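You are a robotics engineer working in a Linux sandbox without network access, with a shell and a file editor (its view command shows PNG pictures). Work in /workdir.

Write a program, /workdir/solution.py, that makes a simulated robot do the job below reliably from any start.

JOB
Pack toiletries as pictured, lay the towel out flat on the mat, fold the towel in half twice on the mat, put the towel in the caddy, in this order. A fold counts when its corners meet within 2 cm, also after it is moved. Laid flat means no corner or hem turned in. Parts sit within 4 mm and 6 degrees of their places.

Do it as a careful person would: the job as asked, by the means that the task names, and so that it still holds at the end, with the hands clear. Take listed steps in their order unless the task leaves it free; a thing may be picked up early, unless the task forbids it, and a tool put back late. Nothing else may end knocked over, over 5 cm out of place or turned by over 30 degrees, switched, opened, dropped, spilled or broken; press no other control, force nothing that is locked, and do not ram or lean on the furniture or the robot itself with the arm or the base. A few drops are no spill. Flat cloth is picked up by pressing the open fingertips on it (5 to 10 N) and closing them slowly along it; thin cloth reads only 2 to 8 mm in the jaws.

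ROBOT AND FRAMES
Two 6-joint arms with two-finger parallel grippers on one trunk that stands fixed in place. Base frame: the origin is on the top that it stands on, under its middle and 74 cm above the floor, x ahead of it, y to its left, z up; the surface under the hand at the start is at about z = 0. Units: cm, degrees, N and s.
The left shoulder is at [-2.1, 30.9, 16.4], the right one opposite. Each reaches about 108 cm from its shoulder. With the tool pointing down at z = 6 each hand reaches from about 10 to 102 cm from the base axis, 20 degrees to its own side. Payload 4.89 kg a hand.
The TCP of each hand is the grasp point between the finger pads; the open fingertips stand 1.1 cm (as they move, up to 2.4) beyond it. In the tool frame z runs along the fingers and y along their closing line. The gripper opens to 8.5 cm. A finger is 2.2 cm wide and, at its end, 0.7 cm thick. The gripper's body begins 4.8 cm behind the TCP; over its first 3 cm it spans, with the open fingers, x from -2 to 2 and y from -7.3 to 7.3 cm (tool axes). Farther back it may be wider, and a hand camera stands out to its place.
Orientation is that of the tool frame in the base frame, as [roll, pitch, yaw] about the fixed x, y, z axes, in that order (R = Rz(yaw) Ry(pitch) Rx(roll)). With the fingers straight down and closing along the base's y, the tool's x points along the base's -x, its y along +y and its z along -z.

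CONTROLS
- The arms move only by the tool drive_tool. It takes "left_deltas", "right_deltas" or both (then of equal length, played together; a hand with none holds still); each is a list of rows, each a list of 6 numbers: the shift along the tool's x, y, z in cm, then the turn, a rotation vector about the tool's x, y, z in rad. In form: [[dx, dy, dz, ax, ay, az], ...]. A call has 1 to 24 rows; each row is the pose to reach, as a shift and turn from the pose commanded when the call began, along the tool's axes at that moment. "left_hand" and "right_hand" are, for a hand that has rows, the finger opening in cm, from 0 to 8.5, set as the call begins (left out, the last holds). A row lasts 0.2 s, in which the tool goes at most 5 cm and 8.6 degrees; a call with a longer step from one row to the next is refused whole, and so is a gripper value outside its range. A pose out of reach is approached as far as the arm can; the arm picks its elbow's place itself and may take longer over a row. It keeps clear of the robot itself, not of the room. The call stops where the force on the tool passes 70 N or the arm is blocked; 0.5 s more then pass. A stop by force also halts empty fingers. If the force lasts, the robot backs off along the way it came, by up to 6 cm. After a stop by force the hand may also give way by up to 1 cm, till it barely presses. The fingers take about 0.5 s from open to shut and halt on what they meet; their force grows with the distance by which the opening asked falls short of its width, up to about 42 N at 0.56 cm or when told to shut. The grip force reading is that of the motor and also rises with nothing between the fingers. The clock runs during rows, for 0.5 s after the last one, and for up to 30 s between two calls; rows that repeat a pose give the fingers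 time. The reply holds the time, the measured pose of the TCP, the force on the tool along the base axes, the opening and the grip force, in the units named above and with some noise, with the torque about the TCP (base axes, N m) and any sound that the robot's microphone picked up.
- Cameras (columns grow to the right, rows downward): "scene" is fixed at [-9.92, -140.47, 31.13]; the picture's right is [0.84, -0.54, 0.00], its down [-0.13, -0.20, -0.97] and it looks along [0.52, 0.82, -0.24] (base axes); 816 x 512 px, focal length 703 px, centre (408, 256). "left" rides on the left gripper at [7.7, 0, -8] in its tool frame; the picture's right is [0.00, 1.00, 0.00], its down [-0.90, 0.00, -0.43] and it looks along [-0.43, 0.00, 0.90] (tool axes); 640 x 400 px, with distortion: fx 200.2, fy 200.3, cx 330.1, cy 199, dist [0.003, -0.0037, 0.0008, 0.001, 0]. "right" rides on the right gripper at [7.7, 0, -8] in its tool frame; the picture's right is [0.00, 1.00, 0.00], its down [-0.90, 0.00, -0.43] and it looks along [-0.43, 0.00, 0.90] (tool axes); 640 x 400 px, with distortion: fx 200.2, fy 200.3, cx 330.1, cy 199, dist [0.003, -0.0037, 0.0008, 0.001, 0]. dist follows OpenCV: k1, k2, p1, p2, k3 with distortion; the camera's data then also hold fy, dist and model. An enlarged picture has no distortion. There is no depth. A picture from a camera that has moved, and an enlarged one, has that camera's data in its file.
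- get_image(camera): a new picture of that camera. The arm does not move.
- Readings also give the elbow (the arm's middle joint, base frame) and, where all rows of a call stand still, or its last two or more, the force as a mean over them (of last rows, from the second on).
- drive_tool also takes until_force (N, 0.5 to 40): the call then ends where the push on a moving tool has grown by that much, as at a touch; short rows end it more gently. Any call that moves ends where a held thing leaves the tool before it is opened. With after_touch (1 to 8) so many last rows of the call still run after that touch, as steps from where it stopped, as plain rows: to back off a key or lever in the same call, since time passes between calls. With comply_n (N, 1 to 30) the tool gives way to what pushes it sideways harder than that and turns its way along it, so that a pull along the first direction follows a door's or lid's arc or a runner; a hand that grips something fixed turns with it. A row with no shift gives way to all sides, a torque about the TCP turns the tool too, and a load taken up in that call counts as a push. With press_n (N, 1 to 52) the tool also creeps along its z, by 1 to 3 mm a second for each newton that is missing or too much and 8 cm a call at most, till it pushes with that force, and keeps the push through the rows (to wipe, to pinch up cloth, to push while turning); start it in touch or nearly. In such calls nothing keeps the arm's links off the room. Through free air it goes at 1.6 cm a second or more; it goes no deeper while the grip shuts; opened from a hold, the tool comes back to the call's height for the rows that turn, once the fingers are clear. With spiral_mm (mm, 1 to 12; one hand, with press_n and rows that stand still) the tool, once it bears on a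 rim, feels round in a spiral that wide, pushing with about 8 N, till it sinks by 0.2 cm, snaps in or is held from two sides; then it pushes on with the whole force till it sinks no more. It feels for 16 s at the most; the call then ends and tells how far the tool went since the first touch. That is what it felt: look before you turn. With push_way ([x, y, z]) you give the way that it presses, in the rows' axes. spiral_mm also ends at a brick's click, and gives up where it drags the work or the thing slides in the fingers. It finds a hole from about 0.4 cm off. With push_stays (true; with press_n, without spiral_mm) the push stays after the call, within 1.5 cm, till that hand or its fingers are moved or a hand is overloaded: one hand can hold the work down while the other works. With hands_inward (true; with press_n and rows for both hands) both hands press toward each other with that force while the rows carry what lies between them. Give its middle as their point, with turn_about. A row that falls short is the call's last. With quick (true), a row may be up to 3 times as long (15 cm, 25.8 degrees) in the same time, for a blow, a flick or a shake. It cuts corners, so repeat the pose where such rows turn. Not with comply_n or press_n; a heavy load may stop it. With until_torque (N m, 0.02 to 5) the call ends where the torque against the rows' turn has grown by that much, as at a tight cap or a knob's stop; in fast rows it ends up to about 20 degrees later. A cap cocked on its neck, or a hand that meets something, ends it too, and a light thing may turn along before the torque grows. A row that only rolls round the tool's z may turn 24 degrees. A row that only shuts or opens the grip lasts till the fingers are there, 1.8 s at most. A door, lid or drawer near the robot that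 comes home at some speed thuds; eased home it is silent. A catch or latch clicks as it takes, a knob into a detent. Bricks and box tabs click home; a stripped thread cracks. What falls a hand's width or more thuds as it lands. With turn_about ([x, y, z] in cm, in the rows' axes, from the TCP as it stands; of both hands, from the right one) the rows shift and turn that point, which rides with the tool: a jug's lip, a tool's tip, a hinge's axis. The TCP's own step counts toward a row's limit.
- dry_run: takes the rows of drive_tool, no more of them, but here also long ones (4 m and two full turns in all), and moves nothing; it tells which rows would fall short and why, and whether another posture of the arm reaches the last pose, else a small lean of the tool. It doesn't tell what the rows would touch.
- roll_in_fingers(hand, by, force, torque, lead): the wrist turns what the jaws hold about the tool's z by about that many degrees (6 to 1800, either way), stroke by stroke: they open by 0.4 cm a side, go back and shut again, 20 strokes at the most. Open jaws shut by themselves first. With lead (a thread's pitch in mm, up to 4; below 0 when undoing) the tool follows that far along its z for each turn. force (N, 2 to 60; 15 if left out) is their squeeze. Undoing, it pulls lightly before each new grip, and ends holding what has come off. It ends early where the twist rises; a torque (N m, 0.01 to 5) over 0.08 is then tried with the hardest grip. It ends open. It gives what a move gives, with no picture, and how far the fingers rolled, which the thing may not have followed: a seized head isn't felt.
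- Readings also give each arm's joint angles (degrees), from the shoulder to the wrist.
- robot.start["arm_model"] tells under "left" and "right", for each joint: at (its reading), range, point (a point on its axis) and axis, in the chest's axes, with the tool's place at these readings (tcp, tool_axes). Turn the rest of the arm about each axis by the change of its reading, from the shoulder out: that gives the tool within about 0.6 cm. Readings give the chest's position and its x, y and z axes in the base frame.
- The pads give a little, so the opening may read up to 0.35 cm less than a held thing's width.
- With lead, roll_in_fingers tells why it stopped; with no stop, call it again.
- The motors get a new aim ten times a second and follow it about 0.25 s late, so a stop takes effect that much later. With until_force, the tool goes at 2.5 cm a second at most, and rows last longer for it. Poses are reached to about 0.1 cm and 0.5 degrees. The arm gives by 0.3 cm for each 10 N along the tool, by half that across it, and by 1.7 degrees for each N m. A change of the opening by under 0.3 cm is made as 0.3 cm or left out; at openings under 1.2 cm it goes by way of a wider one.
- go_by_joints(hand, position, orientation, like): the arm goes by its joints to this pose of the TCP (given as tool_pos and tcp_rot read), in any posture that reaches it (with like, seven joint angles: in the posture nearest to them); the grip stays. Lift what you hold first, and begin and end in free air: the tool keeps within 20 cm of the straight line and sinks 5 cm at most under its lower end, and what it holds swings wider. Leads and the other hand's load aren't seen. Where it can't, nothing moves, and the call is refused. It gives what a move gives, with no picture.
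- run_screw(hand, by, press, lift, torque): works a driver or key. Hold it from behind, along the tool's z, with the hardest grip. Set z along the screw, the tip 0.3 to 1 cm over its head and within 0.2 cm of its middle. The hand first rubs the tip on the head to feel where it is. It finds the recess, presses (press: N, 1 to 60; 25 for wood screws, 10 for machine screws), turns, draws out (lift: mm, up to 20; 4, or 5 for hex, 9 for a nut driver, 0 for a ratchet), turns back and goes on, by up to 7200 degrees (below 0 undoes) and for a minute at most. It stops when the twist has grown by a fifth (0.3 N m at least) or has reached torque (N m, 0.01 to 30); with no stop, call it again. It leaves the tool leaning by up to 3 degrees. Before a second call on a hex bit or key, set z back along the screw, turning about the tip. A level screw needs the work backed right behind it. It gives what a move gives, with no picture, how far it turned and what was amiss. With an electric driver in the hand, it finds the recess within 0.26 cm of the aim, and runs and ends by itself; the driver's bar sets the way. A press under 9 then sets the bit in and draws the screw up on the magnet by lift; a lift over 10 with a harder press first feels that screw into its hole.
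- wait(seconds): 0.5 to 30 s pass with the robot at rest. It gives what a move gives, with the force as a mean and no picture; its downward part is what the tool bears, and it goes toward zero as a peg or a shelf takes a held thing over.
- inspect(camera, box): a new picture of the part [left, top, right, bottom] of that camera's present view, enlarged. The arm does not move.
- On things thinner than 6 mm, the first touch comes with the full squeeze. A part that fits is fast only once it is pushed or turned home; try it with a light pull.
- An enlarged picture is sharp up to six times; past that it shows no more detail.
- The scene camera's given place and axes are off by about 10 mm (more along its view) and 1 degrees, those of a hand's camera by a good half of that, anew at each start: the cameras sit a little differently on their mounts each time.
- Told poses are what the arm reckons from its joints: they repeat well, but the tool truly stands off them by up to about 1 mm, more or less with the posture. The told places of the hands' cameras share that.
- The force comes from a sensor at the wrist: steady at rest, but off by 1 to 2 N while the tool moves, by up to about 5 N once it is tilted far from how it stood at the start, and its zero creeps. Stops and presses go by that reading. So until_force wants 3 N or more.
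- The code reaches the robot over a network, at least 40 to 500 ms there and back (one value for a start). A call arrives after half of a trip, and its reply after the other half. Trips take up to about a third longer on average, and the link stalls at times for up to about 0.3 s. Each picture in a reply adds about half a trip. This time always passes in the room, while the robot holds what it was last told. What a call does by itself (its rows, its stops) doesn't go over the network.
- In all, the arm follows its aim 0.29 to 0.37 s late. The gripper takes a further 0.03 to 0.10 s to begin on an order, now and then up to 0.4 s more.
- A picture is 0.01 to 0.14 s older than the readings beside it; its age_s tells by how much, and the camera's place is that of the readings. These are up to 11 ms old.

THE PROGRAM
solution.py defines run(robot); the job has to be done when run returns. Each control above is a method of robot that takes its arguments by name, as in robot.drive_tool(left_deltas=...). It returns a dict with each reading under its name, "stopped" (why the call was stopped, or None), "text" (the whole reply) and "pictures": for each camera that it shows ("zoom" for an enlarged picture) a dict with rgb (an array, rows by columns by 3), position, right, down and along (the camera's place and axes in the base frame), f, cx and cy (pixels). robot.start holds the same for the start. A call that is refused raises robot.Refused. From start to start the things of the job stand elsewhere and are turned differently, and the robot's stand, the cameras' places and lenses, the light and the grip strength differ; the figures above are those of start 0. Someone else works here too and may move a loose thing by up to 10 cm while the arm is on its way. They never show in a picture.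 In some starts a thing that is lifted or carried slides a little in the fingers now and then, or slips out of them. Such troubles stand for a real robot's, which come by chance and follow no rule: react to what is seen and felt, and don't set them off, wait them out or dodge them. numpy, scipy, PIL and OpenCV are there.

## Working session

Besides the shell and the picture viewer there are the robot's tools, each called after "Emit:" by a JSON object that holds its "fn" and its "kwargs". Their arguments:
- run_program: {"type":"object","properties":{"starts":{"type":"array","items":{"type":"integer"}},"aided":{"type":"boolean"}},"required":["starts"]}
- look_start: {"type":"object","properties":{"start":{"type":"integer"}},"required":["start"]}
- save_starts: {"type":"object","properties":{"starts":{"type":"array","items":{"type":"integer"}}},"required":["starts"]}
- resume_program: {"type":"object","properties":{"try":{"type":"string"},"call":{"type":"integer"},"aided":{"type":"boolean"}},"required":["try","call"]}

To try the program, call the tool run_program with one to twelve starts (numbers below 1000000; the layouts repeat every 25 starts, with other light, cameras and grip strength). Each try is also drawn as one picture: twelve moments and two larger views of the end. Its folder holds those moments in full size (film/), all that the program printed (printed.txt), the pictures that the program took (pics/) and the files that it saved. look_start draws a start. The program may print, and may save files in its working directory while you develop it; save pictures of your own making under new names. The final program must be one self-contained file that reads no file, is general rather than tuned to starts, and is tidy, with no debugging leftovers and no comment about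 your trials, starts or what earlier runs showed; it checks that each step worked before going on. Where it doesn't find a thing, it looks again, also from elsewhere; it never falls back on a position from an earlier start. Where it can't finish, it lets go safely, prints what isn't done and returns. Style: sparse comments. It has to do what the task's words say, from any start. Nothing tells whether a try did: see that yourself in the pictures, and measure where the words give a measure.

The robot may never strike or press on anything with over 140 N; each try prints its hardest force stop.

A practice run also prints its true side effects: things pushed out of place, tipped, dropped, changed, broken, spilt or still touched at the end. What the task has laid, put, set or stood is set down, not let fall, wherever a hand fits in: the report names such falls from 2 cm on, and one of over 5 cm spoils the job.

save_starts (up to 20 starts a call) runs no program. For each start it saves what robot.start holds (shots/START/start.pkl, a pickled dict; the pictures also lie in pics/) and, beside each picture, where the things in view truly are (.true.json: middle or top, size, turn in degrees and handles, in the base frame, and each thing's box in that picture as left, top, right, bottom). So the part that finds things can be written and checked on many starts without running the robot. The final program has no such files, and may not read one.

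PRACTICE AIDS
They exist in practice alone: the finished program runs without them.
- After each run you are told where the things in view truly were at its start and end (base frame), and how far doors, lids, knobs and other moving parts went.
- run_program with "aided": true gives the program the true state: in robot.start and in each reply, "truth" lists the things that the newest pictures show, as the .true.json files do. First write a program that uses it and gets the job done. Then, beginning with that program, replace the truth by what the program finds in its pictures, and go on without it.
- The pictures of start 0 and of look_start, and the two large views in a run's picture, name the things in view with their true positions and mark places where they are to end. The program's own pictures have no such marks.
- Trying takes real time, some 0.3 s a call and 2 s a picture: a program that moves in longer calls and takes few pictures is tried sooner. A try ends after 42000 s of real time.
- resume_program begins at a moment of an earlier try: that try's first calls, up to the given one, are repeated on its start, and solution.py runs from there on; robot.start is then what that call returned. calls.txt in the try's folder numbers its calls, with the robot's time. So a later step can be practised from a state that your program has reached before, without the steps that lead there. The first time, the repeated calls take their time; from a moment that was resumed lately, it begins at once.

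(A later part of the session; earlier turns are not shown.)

View /workdir/tmp/m.jpg

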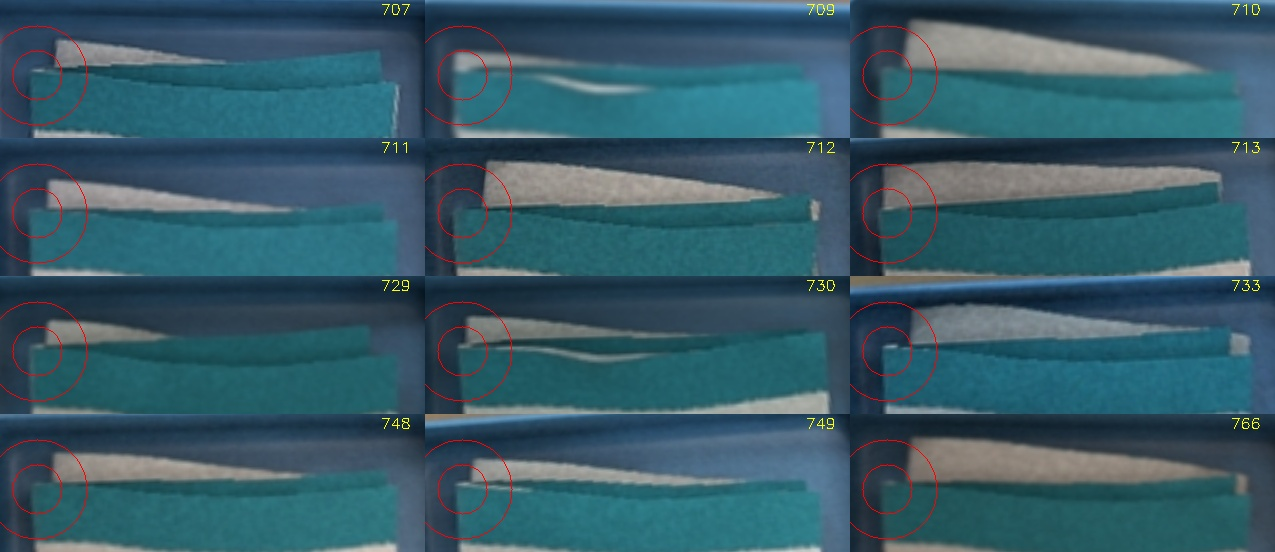

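```bash
cd /workdir && ls && wc -l src/*.py solution.py && cat src/d_towel.py
```

```text
__pycache__
build.sh
crop.py
ed.py
ends.py
exp1.py
f1.py
f2.py
last.sh
lg.sh
lib0.py
mkstate.py
mont.py
pics
rl.sh
runs
s2.py
see.py
shots
sm.sh
solution.py
src
st.py
start0
sv.sh
tab.py
tab2.py
tmp
tr.py
tv.py
two.sh
v.sh
xb.sh
   248 src/a_core.py
   242 src/b_vision.py
   433 src/c_pack.py
   498 src/d_towel.py
    27 src/e_run.py
    63 src/z_dev.py
  1414 solution.py
  2925 total
# ---------------------------------------------------------------- the towel

CORNERS = np.array([(-1, 1), (-1, -1), (1, -1), (1, 1)])


class Towel:
    """The towel as one picture shows it. Places are (x, y) in a frame that lies on the table."""

    def __init__(self, view, base, level=0.5):
        self.view, self.base, self.level = view, base, level
        self.area = self.patch()
        self.stripes = self.area & view.mask(TEAL)
        expect(self.area.any())

    def patch(self):
        """The teal stripes and the white between them, which is brighter and warmer than the mat."""
        view = self.view
        teal = view.mask(TEAL) & view.silhouette([block(56, 90, 0, 0)], frame(30.5, self.base[1, 3] + 8))
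        away = cv2.distanceTransform(1 - teal, cv2.DIST_L2, 3)
        whiteness = cv2.GaussianBlur(view.log @ np.float32([2, 1, -2]), (0, 0), 0.8)
        plain = view.neutral & (view.hand == 0) & (away > 3)
        expect((plain & (away < 12)).sum() > 100)
        bright = np.percentile(whiteness[plain & (away < 12)], 85)
        dark = np.percentile(whiteness[plain & (away < 70)], 25)
        white = view.neutral & (whiteness > bright - np.clip(0.55 * (bright - dark), 0.3, 0.7))
        blend = (away < 5) & (abs(wrap(view.hue - TEAL.hue)) < TEAL.spread) & (view.saturation > 0.28)
        mask = cv2.morphologyEx(teal | (white | blend) & (view.hand == 0), cv2.MORPH_CLOSE, np.ones((7, 7)))
        count, labels = cv2.connectedComponents(opened(mask, 15))
        shares = np.bincount(labels[teal > 0], minlength=count)
        core = ((labels > 0) & (shares[labels] > 0.1 * teal.sum())).astype(np.uint8)
        return opened(mask & cv2.dilate(core, np.ones((15, 15))), 3)

    def centred(self):
        """The same in the towel's own frame, without white things that lie next to it."""
        pixels = np.argwhere(opened(self.stripes, 7))[:, ::-1]
        expect(len(pixels) > 100)
        (x, y), sides, yaw = cv2.minAreaRect(self.view.ground(pixels, 0)[:, :2].astype(np.float32))
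        self.base = nearest_turn(frame(x, y, 0, yaw + 90 * np.argmin(sides)), heading(self.base))
        self.area &= self.view.silhouette([block(min(sides) + 2.5, max(sides) + 10, 0, 0)], self.base)
        self.level = (0.5, 1.0, 1.8)[self.folds]
        corners = self.corners
        self.base = self.base @ frame(*corners.mean(0), 0, bearing(CORNERS[:, 1] @ corners) - 90)
        return self

    def is_cut_off(self):
        return self.area.sum() > self.area[1:-1, 1:-1].sum()

    def outline(self, level=None):
        contours, _ = cv2.findContours(self.area, cv2.RETR_EXTERNAL, cv2.CHAIN_APPROX_NONE)
        return apply(inv(self.base), self.view.ground(np.vstack(contours)[:, 0], level or self.level))[:, :2]

    def corner(self, ahead, left):
        points = self.outline()
        return points[np.argmax(points @ (ahead, left))]

    @property
    def corners(self):
        return np.array([self.corner(*signs) for signs in CORNERS])

    @property
    def ends(self):
        return norm(self.corners[[0, 1]] - self.corners[[3, 2]], axis=1)

    @property
    def edges(self):
        return norm(self.corners[[0, 3]] - self.corners[[1, 2]], axis=1)

    @property
    def folds(self):
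        return 0 if self.ends.max() > 20 else 1 if self.edges.max() > 35 else 2

    def width(self, left):
        """During the first fold: from a near corner to the crease, just inside the towel's end."""
        inward = (self.corner(-1, left) - self.outline(1.2)) * (-1, left)
        return inward[abs(inward[:, 1] - 4) < 2, 0].max(initial=0)

    def crease(self, left):
        """Folded once: how far ahead the crease runs near one end."""
        x, y = self.outline().T
        return np.median(x[(x > 3) & (abs(y - 17.5 * left) < 2)])

    def miss(self):
        """During the second fold: how far ahead and left of its goal the upper half will end.
        Its first stripe tells, with the crease and the near hem."""
        across, along = np.arange(-3, 4, 0.05), np.arange(27, 12, -0.05)
        grid = np.stack(np.meshgrid(across, along, [2.8]), -1)[:, :, 0] + (*self.corner(-1, -1), 0)
        cloth, teal = (self.view.sample(mask, apply(self.base, grid)) for mask in (self.area, self.stripes))
        on_cloth, on_teal = (mask[:, across > 2].mean(1) > 0.5 for mask in (cloth, teal))
        first, last = np.argmax(on_teal), 1 + np.argmax(on_teal[:-1] > on_teal[1:])
        crease, hem = along[np.argmax(on_cloth)], across[np.argmax(cloth[-1])]
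        stripe_end = across[-1 - np.argmin(teal[(3 * first + last) // 4, ::-1])]
        return np.array([0.58 * stripe_end + 0.72 * hem + 0.33, 1.32 * (along[last] - 17.8) - 0.65 * (crease - 21.7)])

    def from_above(self, image):
        """The image around the towel, a millimetre to the pixel; rows run along y."""
        grid = np.meshgrid(np.arange(-20, 20, 0.1), np.arange(-28, 28, 0.1), [self.level], indexing="ij")
        return self.view.sample(image, apply(self.base, np.stack(grid, -1)[:, :, 0]))

    def bare_end(self):
        """Folded twice: how much of the lower half's white end shows beyond the upper half's teal one."""
        white, teal = (self.from_above(mask)[160:240].argmax(1) for mask in (self.area, self.stripes))
        return np.percentile(teal - white, 90) / 10

    def open_end(self):
        """Folded twice: the width of the open end, which grows as the halves lie askew."""
        x, y = self.outline().T
        return np.ptp(x[y < y.min() + 4])

    def tuck(self):
        """How far left a hem or corner is turned in, if any is: there the stripes' edges don't run straight."""
        inner = cv2.erode(self.from_above(self.area), np.ones((31 + 10 * self.folds, 31))) > 0
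        stripes = self.from_above(self.view.log[..., 1] - self.view.log[..., 0])
        across, along = np.abs(np.gradient(cv2.GaussianBlur(stripes, (0, 0), 1.5)))
        edges = inner & (np.hypot(across, along) > 0.04)
        note("jog", 100 * (edges & (across > 0.7 * along)).sum() / (1 + edges.sum()))
        _, jogs = np.nonzero(edges & (across > 0.7 * along))
        return np.median(jogs) / 10 - 28 if len(jogs) > 0.02 * edges.sum() else None


def arc(start, end, height):
    """Points along a half ellipse."""
    angles = np.linspace(0, np.pi, 21)[1:, None]
    return start + np.subtract(end, start) * (1 - np.cos(angles)) / 2 + np.sin(angles) * (0, 0, height)


def lower_tip(base, x, z, lean, opening=1.5):
    """A hand that leans out along a frame's x, its lower fingertip at this place in the frame."""
    return base @ frame(x, 0, z, 0, lean) @ tool(-opening / 2, 0, tip_reach(opening), 90)


class Folder:
    """Lays the towel on the mat, folds it twice and puts it in the caddy.

    Points are those of the fingertips, in the frame that the towel had at the last overview.
    """

    LEANING_REACH = 9.0

    def __init__(self, rig, packer):
        self.rig, self.packer = rig, packer
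        self.mat = self.towel = self.near = self.far = None

    def run(self):
        self.calibrate_left(self.find_mat())
        arms = (self.rig.left, self.rig.right)
        self.near, self.far = arms if self.mat[1, 3] > 2 else arms[::-1]
        for turn in range(14):
            try:
                if self.advance(self.overview(), turn):
                    return
            except Setback:
                note("SETBACK", where())
                self.let_go()
        raise Unfinished("the towel would not lie as it should")

    def advance(self, towel, turn):
        """Takes the step that the towel's state calls for; tells whether it is in the caddy."""
        ends, edges, tuck = towel.ends, towel.edges, towel.tuck()
        note("sides", ends, edges, tuck, inv(self.mat) @ towel.base)
        if towel.folds == 0:
            note("STAGE flat")
            if self.slide_to(3, 1.8, 3):
                pass
            elif ends.min() > 26.3 and edges.min() > 42.3 and tuck is None:
                self.fold_once()
            else:
                self.smooth()
        elif towel.folds == 1:
            note("STAGE once")
            if self.slide_to(-1.5, 4.5, 10):
                pass
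            elif tuck is not None and abs(tuck) > 11:
                self.spread_corner(self.rig.left if tuck > 0 else self.rig.right)
            elif tuck is not None:
                self.turn_hem_out(towel.corners, 3 * (turn % 2))
            elif ends.max() < 15 and edges.max() < 46.3:
                self.fold_twice()
            else:
                raise Unfinished("the corners of the first fold don't meet")
        else:
            note("STAGE twice", towel.bare_end(), towel.open_end())
            if tuck is not None or towel.bare_end() > 2.8:
                self.turn_end_out(towel.corner(-1, -1), 15.5, 6.5)
            elif towel.open_end() < 15.5 and edges.max() < 25:
                return self.stow()
            else:
                raise Unfinished("the corners of the second fold don't meet")
        return False

    # finding

    def find_mat(self):
        """Finds the mat with the right hand's camera; returns the view that shows it."""
        arm = self.rig.right
        for y in (min(self.packer.caddy[1, 3] + 55, 5), -30, 0, -55):
            arm.travel(tool(40, y, 32), 22, opening=8.5)
            view = arm.look()
            for rough, sighting in view.candidates(MAT):
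                self.mat = fit([sighting], nearest_turn(rough @ frame(yaw=90), 0), ON_LEVEL)
                if sighting.agreement(self.mat) > 0.8 and sighting.misfit(self.mat) < 2:
                    note("mat", self.mat)
                    return view
        raise Unfinished("the mat was not found")

    def calibrate_left(self, right_view):
        arm = self.rig.left
        self.park(self.rig.right)
        for y in (self.mat[1, 3], self.mat[1, 3] - 3):
            views = [right_view]
            for pose in (tool(42, y + 20, 16, -90), tool(41, y + 4, 26), tool(42, y + 2, 22, 70)):
                arm.travel(pose, 26)
                views.append(arm.look())
            _, gap = calibrate(arm, views, {MAT: self.mat})
            note("left calibrated", gap)
            if gap < 2.5:
                return
            arm.mount = np.eye(4)
        raise Unfinished("the left hand's camera did not show the mat clearly")

    def park(self, arm):
        y = self.mat[1, 3]
        arm.travel(tool(36, max(y + 50, 45), 32) if arm.side > 0 else tool(40, min(y - 45, -45), 28), 26)

    def overview(self):
        self.park(self.far)
        middle = self.mat @ frame(0, 4)
        for _ in range(3):
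            self.near.travel(tool(np.clip(middle[0, 3] + 3, 33, 45), middle[1, 3], 28), 22, opening=8.5)
            self.towel = Towel(self.near.look(spot(middle)), self.mat).centred()
            if not self.towel.is_cut_off():
                break
            middle = self.towel.base
        return self.towel

    def look(self, arm):
        return Towel(arm.look(), self.towel.base, self.towel.level)

    def look_closely(self, arm, signs):
        """A corner's place as seen from where the hand is; it must lie where the overview showed it."""
        corner = self.look(arm).corner(*signs)
        note("closely", corner, corner - self.towel.corner(*signs))
        expect(norm(corner - self.towel.corner(*signs)) < 1.5)
        return corner

    # moving

    def tips(self, arm, point, turn, opening):
        """With a turn of 90 the jaws close along x and the camera is on the outer side."""
        return arm.within_reach(self.towel.base @ tool(*point, -turn * arm.side)) @ frame(z=-tip_reach(opening))

    def approach(self, points, turn, opening):
        for arm in (self.near, self.far):
            if arm in points:
                arm.travel(self.tips(arm, points[arm], turn, opening), 22, opening=opening)

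    def move(self, ways, turn, opening, step=4.0):
        """Moves the fingertips of each hand through its points, all hands together."""
        poses = {arm: [self.tips(arm, point, turn, opening) for point in way] for arm, way in ways.items()}
        paths = {arm: arm.path(*way, way[-1], step=step) for arm, way in poses.items()}
        expect(self.rig.drive(paths, opening=opening or None))

    def touch(self, places, level, turn, opening):
        ways = {arm: [(*place, level + 4), (*place, level + 1.2)] for arm, place in places.items()}
        self.move(ways, turn, opening, 3)
        for arm in places:
            arm.move(shifted(arm.pose, z=-3), step=0.4, until_force=3.5)

    def lift(self, arms, by):
        return self.rig.drive({arm: arm.path(*[shifted(arm.pose, z=by)] * 2) for arm in arms})

    @property
    def bite(self):
        """The opening from which a pinch takes all layers."""
        return 6 if self.towel.folds else 4.8

    def pinch(self, places, turn):
        """Presses the open fingertips on the cloth and closes them along it."""
        self.touch(places, self.towel.level, turn, self.bite)
        self.rig.drive({arm: [arm.pose] * 2 for arm in places}, opening=0, press_n=7)
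        self.lift(places, 0.6)
        if not self.has_all_layers(places):
            self.spread(places, self.bite)
            raise Setback

    def has_all_layers(self, arms):
        return all(arm.opening > (0.29, 0.63)[self.towel.folds] for arm in arms)

    def spread(self, arms, opening):
        """Undoes a pinch: the fingertips open while they press on the cloth."""
        for share in (0, 0.4, 0.7, 1):
            self.rig.drive({arm: [arm.pose] * 4 for arm in arms}, opening=share * opening, press_n=7)

    def let_go(self):
        arms = (self.near, self.far)
        self.rig.drive({arm: [arm.pose] for arm in arms}, opening=4.8)
        self.lift(arms, 4)

    # laying out

    def slide_to(self, ahead, slack, skew):
        """Unless the towel lies about there on the mat, both hands draw it there."""
        goal = self.mat @ frame(ahead, 0.5)
        if apart(goal, self.towel.base) < slack and abs(heading(goal) - heading(self.towel.base)) < skew:
            return False
        left = 13 if self.towel.folds else 7
        self.draw({self.rig.left: (0, left), self.rig.right: (0, left - 26.5)}, goal, 90)
        return True

    def draw(self, places, goal, turn):
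        """Slides the towel to the goal under fingertips that press on it."""
        shift = goal @ inv(self.towel.base)
        self.approach({arm: (*place, 7) for arm, place in places.items()}, turn, 7.5)
        self.touch(places, self.towel.level, turn, 7.5)
        self.rig.drive({arm: arm.path(*[shift @ arm.pose] * 2, step=1.2) for arm in places}, press_n=5)
        self.lift(places, 5)

    def smooth(self):
        """Strokes from the middle out past the corners, just above the cloth."""
        arms = (self.near, self.far)
        self.approach({arm: (0, 11 * arm.side, 6) for arm in arms}, 0, 1.5)
        for ahead in (-1, 1):
            stroke = np.array([(3, 11, 4), (3, 11, 0.9), (14, 22, 0.9), (14, 22, 4)])
            self.move({arm: stroke * (ahead * arm.side, arm.side, 1) for arm in arms}, 0, 1.5, 1.5)

    # folding

    def fold_once(self):
        """Both hands bring the far corners onto the near ones, a little to the right of them:
        the second fold shifts the inner layers back."""
        towel, arms = self.towel, (self.near, self.far)
        self.approach({arm: (*towel.corner(1, arm.side) - (6, 7 * arm.side), 5) for arm in arms}, 90, self.bite)
        grips = {arm: self.look_closely(arm, (1, arm.side)) - (2.75, 2.4 * arm.side) for arm in arms}
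        self.pinch(grips, 90)
        along_ends = unit(CORNERS[:, 0] @ towel.corners)
        holds = {self.rig.left: 6.1 * along_ends - (0, 3.1), self.rig.right: 7.05 * along_ends + (0, 1.52)}

        def aim(arm, hand):
            held = self.look(arm)
            corner, width = held.corner(-1, arm.side), held.width(arm.side)
            note("WIDTH", arm.name[0], hand - corner, width)
            goal = corner + holds[arm]
            return corner, goal + (0.6 * (hand[0] - 2 * (width - 13.5) - goal[0]), 0)

        ends = {arm: towel.corner(-1, arm.side) + holds[arm] + (2, 0) for arm in arms}
        corners = self.bring_over(grips, ends, aim, 90, (0.8, 3.1, 6))
        self.let_go()
        self.turn_hem_out([corners[self.rig.left], corners[self.rig.right]])

    def fold_twice(self):
        """One hand brings the left end onto the right one."""
        towel, arm = self.towel, self.near
        self.approach({arm: (*towel.corner(-1, 1) + (7, -4.2), 6)}, 0, self.bite)
        grip = (towel.crease(1) - 6.7, self.look_closely(arm, (-0.4, 1))[1] - 4.2)
        self.pinch({arm: grip}, 0)
        ahead = towel.crease(-1) - 6.93 - towel.corner(-1, -1)[0]

        def aim(arm, hand):
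            held = self.look(arm)
            corner = held.corner(-1, -1)
            note("WIDTH", hand - corner, held.miss(), ahead)
            x, y = hand - corner - (1, 0.85) * held.miss()
            return corner, corner + (ahead + np.clip((x - ahead) / 2, -1, 0.6), np.clip(y, 8, 12.5))

        corners = self.bring_over({arm: grip}, {arm: towel.corner(-1, -1) + (ahead, 12.4)}, aim, 0, (1.2, 5.1, 9))
        self.let_go()
        hand = apply(inv(towel.base), spot(arm.pose))
        self.turn_end_out(corners[arm], max(15.5, hand[1] - corners[arm][1] + 4.7), 2.5)

    def bring_over(self, grips, ends, aim, turn, heights):
        """Swings the held edge over and swings again till the crease lies right.

        aim tells, for a hand at a place, the corner that it goes to and where the hand should be.
        """
        low, high, bow = heights
        ways = {arm: arc((*grips[arm], low), (*end, high), bow) for arm, end in ends.items()}
        self.move(ways, turn, 0)
        if not self.has_all_layers(ways):
            self.move({arm: [*way[::-1], (*grips[arm], low)] for arm, way in ways.items()}, turn, 0)
            self.spread(ways, self.bite)
            raise Setback
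        for _ in range(5):
            aims = {arm: aim(arm, way[-1, :2]) for arm, way in ways.items()}
            shifts = {arm: np.append(aims[arm][1] - way[-1, :2], 0) for arm, way in ways.items()}
            error = max(map(norm, shifts.values()))
            if error > 5:
                break
            back = 7 if error > 0.35 else 1
            self.move({arm: [*way[:-back - 1:-1], *way[-back:] + shifts[arm]] for arm, way in ways.items()}, turn, 0)
            ways = {arm: way + shifts[arm] for arm, way in ways.items()}
            if back == 1:
                break
        return {arm: corner for arm, (corner, _) in aims.items()}

    def turn_hem_out(self, corners, inset=0):
        """A hem that was pinched from above falls back on the fold; the fingers catch its edge and lift it over."""
        stroke = [(11.3, 7), (11.3, 2.3), (10.3, 1.5), (6.8, 1.5), (5.5, 2.4), (4, 2.9), (0.5, 2.9), (0.5, 6)]
        starts = {self.rig.left: corners[0] - (0, 7.7 + inset), self.rig.right: corners[1] + (0, 6.5 + inset)}
        self.rake({arm: [(x + ahead, y, z) for ahead, z in stroke] for arm, (x, y) in starts.items()}, 0, 8)

    def spread_corner(self, arm):
        """A pinch may leave a kink that no stroke opens; it is spread from behind, toward the corner."""
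        x, y = self.towel.corner(-1, arm.side) + (6, -4.5 * arm.side)
        if arm is self.far:
            self.park(self.near)
        self.rake({arm: [(x + 3, y, 6), (x + 3, y, 2.2), (x, y, 1.9), (x, y, 1.3)]}, 125, 0)
        self.spread([arm], 5.5)
        self.lift([arm], 5)

    def turn_end_out(self, corner, landing, opening):
        """The fingers come down behind the end that lies turned back, and roll it over."""
        stroke = [(landing + 1.5, 8), (landing, 3), (9, 2.8), (6.5, 3.8), (3, 4), (3, 8)]
        self.rake({self.near: [(*corner + (6.7, left), z) for left, z in stroke]}, 90, opening)

    def rake(self, ways, turn, opening):
        if any(arm.pose[2, 3] > 16 for arm in ways):
            self.approach({arm: way[0] for arm, way in ways.items()}, turn, opening)
        self.move({arm: way[:1] for arm, way in ways.items()}, turn, opening)
        self.move(ways, turn, opening, 0.9)

    # stowing

    def stow(self):
        """Hanging would shift the layers, so the right hand leads the towel into the bay by its crease."""
        arm, place, settled = self.rig.right, self.towel.base, False
        self.park(self.rig.left)
        for _ in range(8):
            middle = self.bay if apart(place, self.bay) < 10 else place
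            arm.travel(arm.within_reach(middle @ tool(0, 1, 19, 90)), opening=7.5)
            view = arm.look()
            if apart(place, self.bay) < 15:
                self.packer.follow_caddy(view)
            self.towel = Towel(view, place).centred()
            if self.towel.folds < 2:
                raise Unfinished("the towel has come unfolded")
            place = self.towel.base
            distance, skew = apart(place, self.bay), norm(turn_between(place, self.bay))
            note("STAGE stow", inv(self.bay) @ place, self.towel.corners, REL("seen", place))
            if settled and distance < 1.3 and skew < 8:
                note("STAGE stowed")
                return True
            if distance < 9 and skew < 45:
                place, settled = self.bay, True
                self.draw({arm: (0, 0)}, place, 90)
            elif place[1, 3] > self.LEANING_REACH:
                place = frame(34, self.LEANING_REACH - 1.5, 0, 5)
                self.draw({arm: (0, 0)}, place, 90)
            else:
                if self.take_crease():
                    place = self.lead_in()
                arm.stay(2, opening=4)
                arm.move(arm.pose @ frame(z=-6), step=1)
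        raise Unfinished("the towel would not go into the caddy")

    @property
    def bay(self):
        return self.packer.caddy @ frame(-4.7, 0, 0, -90)

    def take_crease(self):
        """Gets one finger under the round crease and shuts the other on it; tells whether four layers are held."""
        arm, outline = self.rig.right, self.towel.outline()
        crease = self.towel.base @ frame(0, outline[abs(outline[:, 0]) < 1.5, 1].max(), 0, 90)
        arm.travel(lower_tip(crease, 3, 3, 45, 6), 9, opening=6)
        arm.move(lower_tip(crease, 1, 0.65, 45, 6), lower_tip(crease, -1.6, 0.65, 45, 6), step=0.4)
        for opening, *place in ((4, -1.6, 0.8, 45), (2.5, -1.8, 1, 38), (0, -2.2, 1.3, 25)):
            arm.move(lower_tip(crease, *place, max(opening, 1.5)), opening=opening)
        arm.move(lower_tip(crease, -2.5, 3, 25), step=0.4)
        note(REL(f"pinched {arm.opening}", self.towel.base))
        return arm.opening > 0.7

    def lead_in(self):
        """The towel's open end stays down like a sledge: it is swung round, drawn over the rim and swung square.
        Returns about where the towel lies in the end."""
        arm, sledge = self.rig.right, self.towel.base @ frame(0, -4.5, 0, 90)
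        for share, lean in ((0.35, 25), (1, 0)):
            goal = self.packer.caddy @ frame(-7.8, yaw=6)
            way = spot(goal) - spot(sledge)
            swing = [frame(*spot(sledge), yaw) for yaw in np.linspace(heading(sledge), bearing(way), 3)]
            sledge = shifted(swing[-1], *share * way)
            if not self.lead([*swing, sledge], lean):
                break
            note(REL(f"led {share}", sledge @ frame(yaw=-90)))
            if share < 1:
                self.packer.follow_caddy(arm.look())
                note("caddy", self.packer.caddy)
        else:
            self.lead([sledge, goal], 0)
        crease = frame(*apply(arm.pose, (0, 0, tip_reach(1)))[:2], 0, heading(arm.pose) - 90)
        arm.move(arm.within_reach(lower_tip(crease, 2.7, 3.8, 10)), step=1)
        return crease @ frame(-5, yaw=-90)

    def lead(self, stops, lean):
        """Takes the sledge through these poses while the hand comes upright from its lean."""
        arm = self.rig.right
        way = [pose for a, b in zip(stops, stops[1:]) for pose in line(a, b, 1.4)]
        return arm.move(*(arm.within_reach(lower_tip(pose, 12, 8.5, max(0, lean - 2 * row)))
                          for row, pose in enumerate(way)), step=1.7)
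```

```bash
cd /workdir && cat src/e_run.py && cat tmp/cs.py && cat tmp/last.py && cat build.sh && cat tmp/x8.py
```

```text
# ---------------------------------------------------------------- the job

def withdraw(arm):
    """Sets down what the hand may still hold and takes the hand clear."""
    if arm.is_holding():
        arm.put_down()
    arm.rise(max(1, 28 - arm.pose[2, 3]), step=2)


def run(robot):
    rig = Rig(robot)
    packer = Packer(rig.right)
    to_do = "packing the toiletries; laying out, folding and stowing the towel"
    try:
        rig.drive({arm: arm.path(tool(*arm.pose[:2, 3], 38)) for arm in (rig.left, rig.right)})
        rig.left.travel(tool(36, 55, 40))
        packer.run()
        note("STAGE packed")
        to_do = "laying out, folding and stowing the towel"
        Folder(rig, packer).run()
        to_do = "packing the toiletries"
        packer.check()
    except (Unfinished, robot.Refused) as reason:
        note("UNFINISHED", reason)
        print(f"Not done: {to_do} ({reason}).")
    for arm in (rig.right, rig.left):
        withdraw(arm)
# cs.py RUN: the open end in the caddy from above, 1 cm grid through the teal crease-side corner
exec(open('/workdir/tmp/pl.py').read())
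rig=Rig(Fake()); ims=[]
for d in sorted(glob.glob('runs/%s_*'%sys.argv[1])):
    _,fs=calib(d,rig.right); v=loadpng(fs[-3],rig.right); t=Towel(v,frame(30,v.told[1,3],0,-90)).centred()
    te=apply(inv(t.base),v.ground(np.argwhere(opened(t.stripes,3))[:,::-1],2.0))[:,:2]; tc=te[np.argmax(te@(1,-1))]+(.08,-.12)
    g=np.stack(np.meshgrid(np.arange(1.5,-15.5,-.04),np.arange(-3,2.5,.04),[1.05]),-1)[:,:,0]+(*tc,0)
    im=np.stack([v.sample(v.rgb[...,c],apply(t.base,g)) for c in (2,1,0)],-1).astype(np.uint8).copy()
    for r in (25,50): cv2.circle(im,(37,75),r,(0,0,255),1)
    cv2.putText(im,d[-3:],(380,14),0,.5,(0,255,255),1); ims.append(im)
while len(ims)%3: ims.append(ims[0]*0)
cv2.imwrite('tmp/m.jpg',np.vstack([np.hstack(ims[i:i+3]) for i in range(0,len(ims),3)]))
import sys,glob,cv2,numpy as np
run=sys.argv[1]; k=int(sys.argv[2]) if len(sys.argv)>2 else -3
ims=[]
for d in sorted(glob.glob(f'runs/{run}_start*')):
    f=sorted(glob.glob(d+'/pics/*_zoom.png'))[k]
    im=cv2.imread(f); h,w=im.shape[:2]
    im=im[int(h*.0):int(h*.62),int(w*.28):int(w*.75)]
    im=cv2.resize(im,(440,int(440*im.shape[0]/im.shape[1])))
    cv2.putText(im,d.split('start')[1],(5,20),0,.7,(0,0,255),2); ims.append(im)
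while len(ims)%4: ims.append(ims[0]*0)
cv2.imwrite('tmp/m.jpg',np.vstack([np.hstack(ims[i:i+4]) for i in range(0,len(ims),4)]))
#!/bin/bash
# build.sh [extra.py]: dev build;  build.sh final: without notes and harness
cd /workdir
if [ "$1" = final ]; then cat src/[a-e]_*.py | grep -v '^ *note(' > solution.py; else cat src/[a-e]_*.py src/z_dev.py $1 > solution.py; fi
python3 -m py_compile solution.py; python3 -m pyflakes solution.py 2>/dev/null
def dev_run(robot):
    rig = Rig(robot)
    rig.drive({arm: arm.path(tool(*arm.pose[:2, 3], 38)) for arm in (rig.left, rig.right)})
    rig.left.travel(tool(36, 55, 40))
    p = Packer(rig.right); p.find_caddy()
    f = Folder(rig, p); f.stow = lambda: True
    try: f.run()
    except Unfinished as e: note('material UNFINISHED', e)
```

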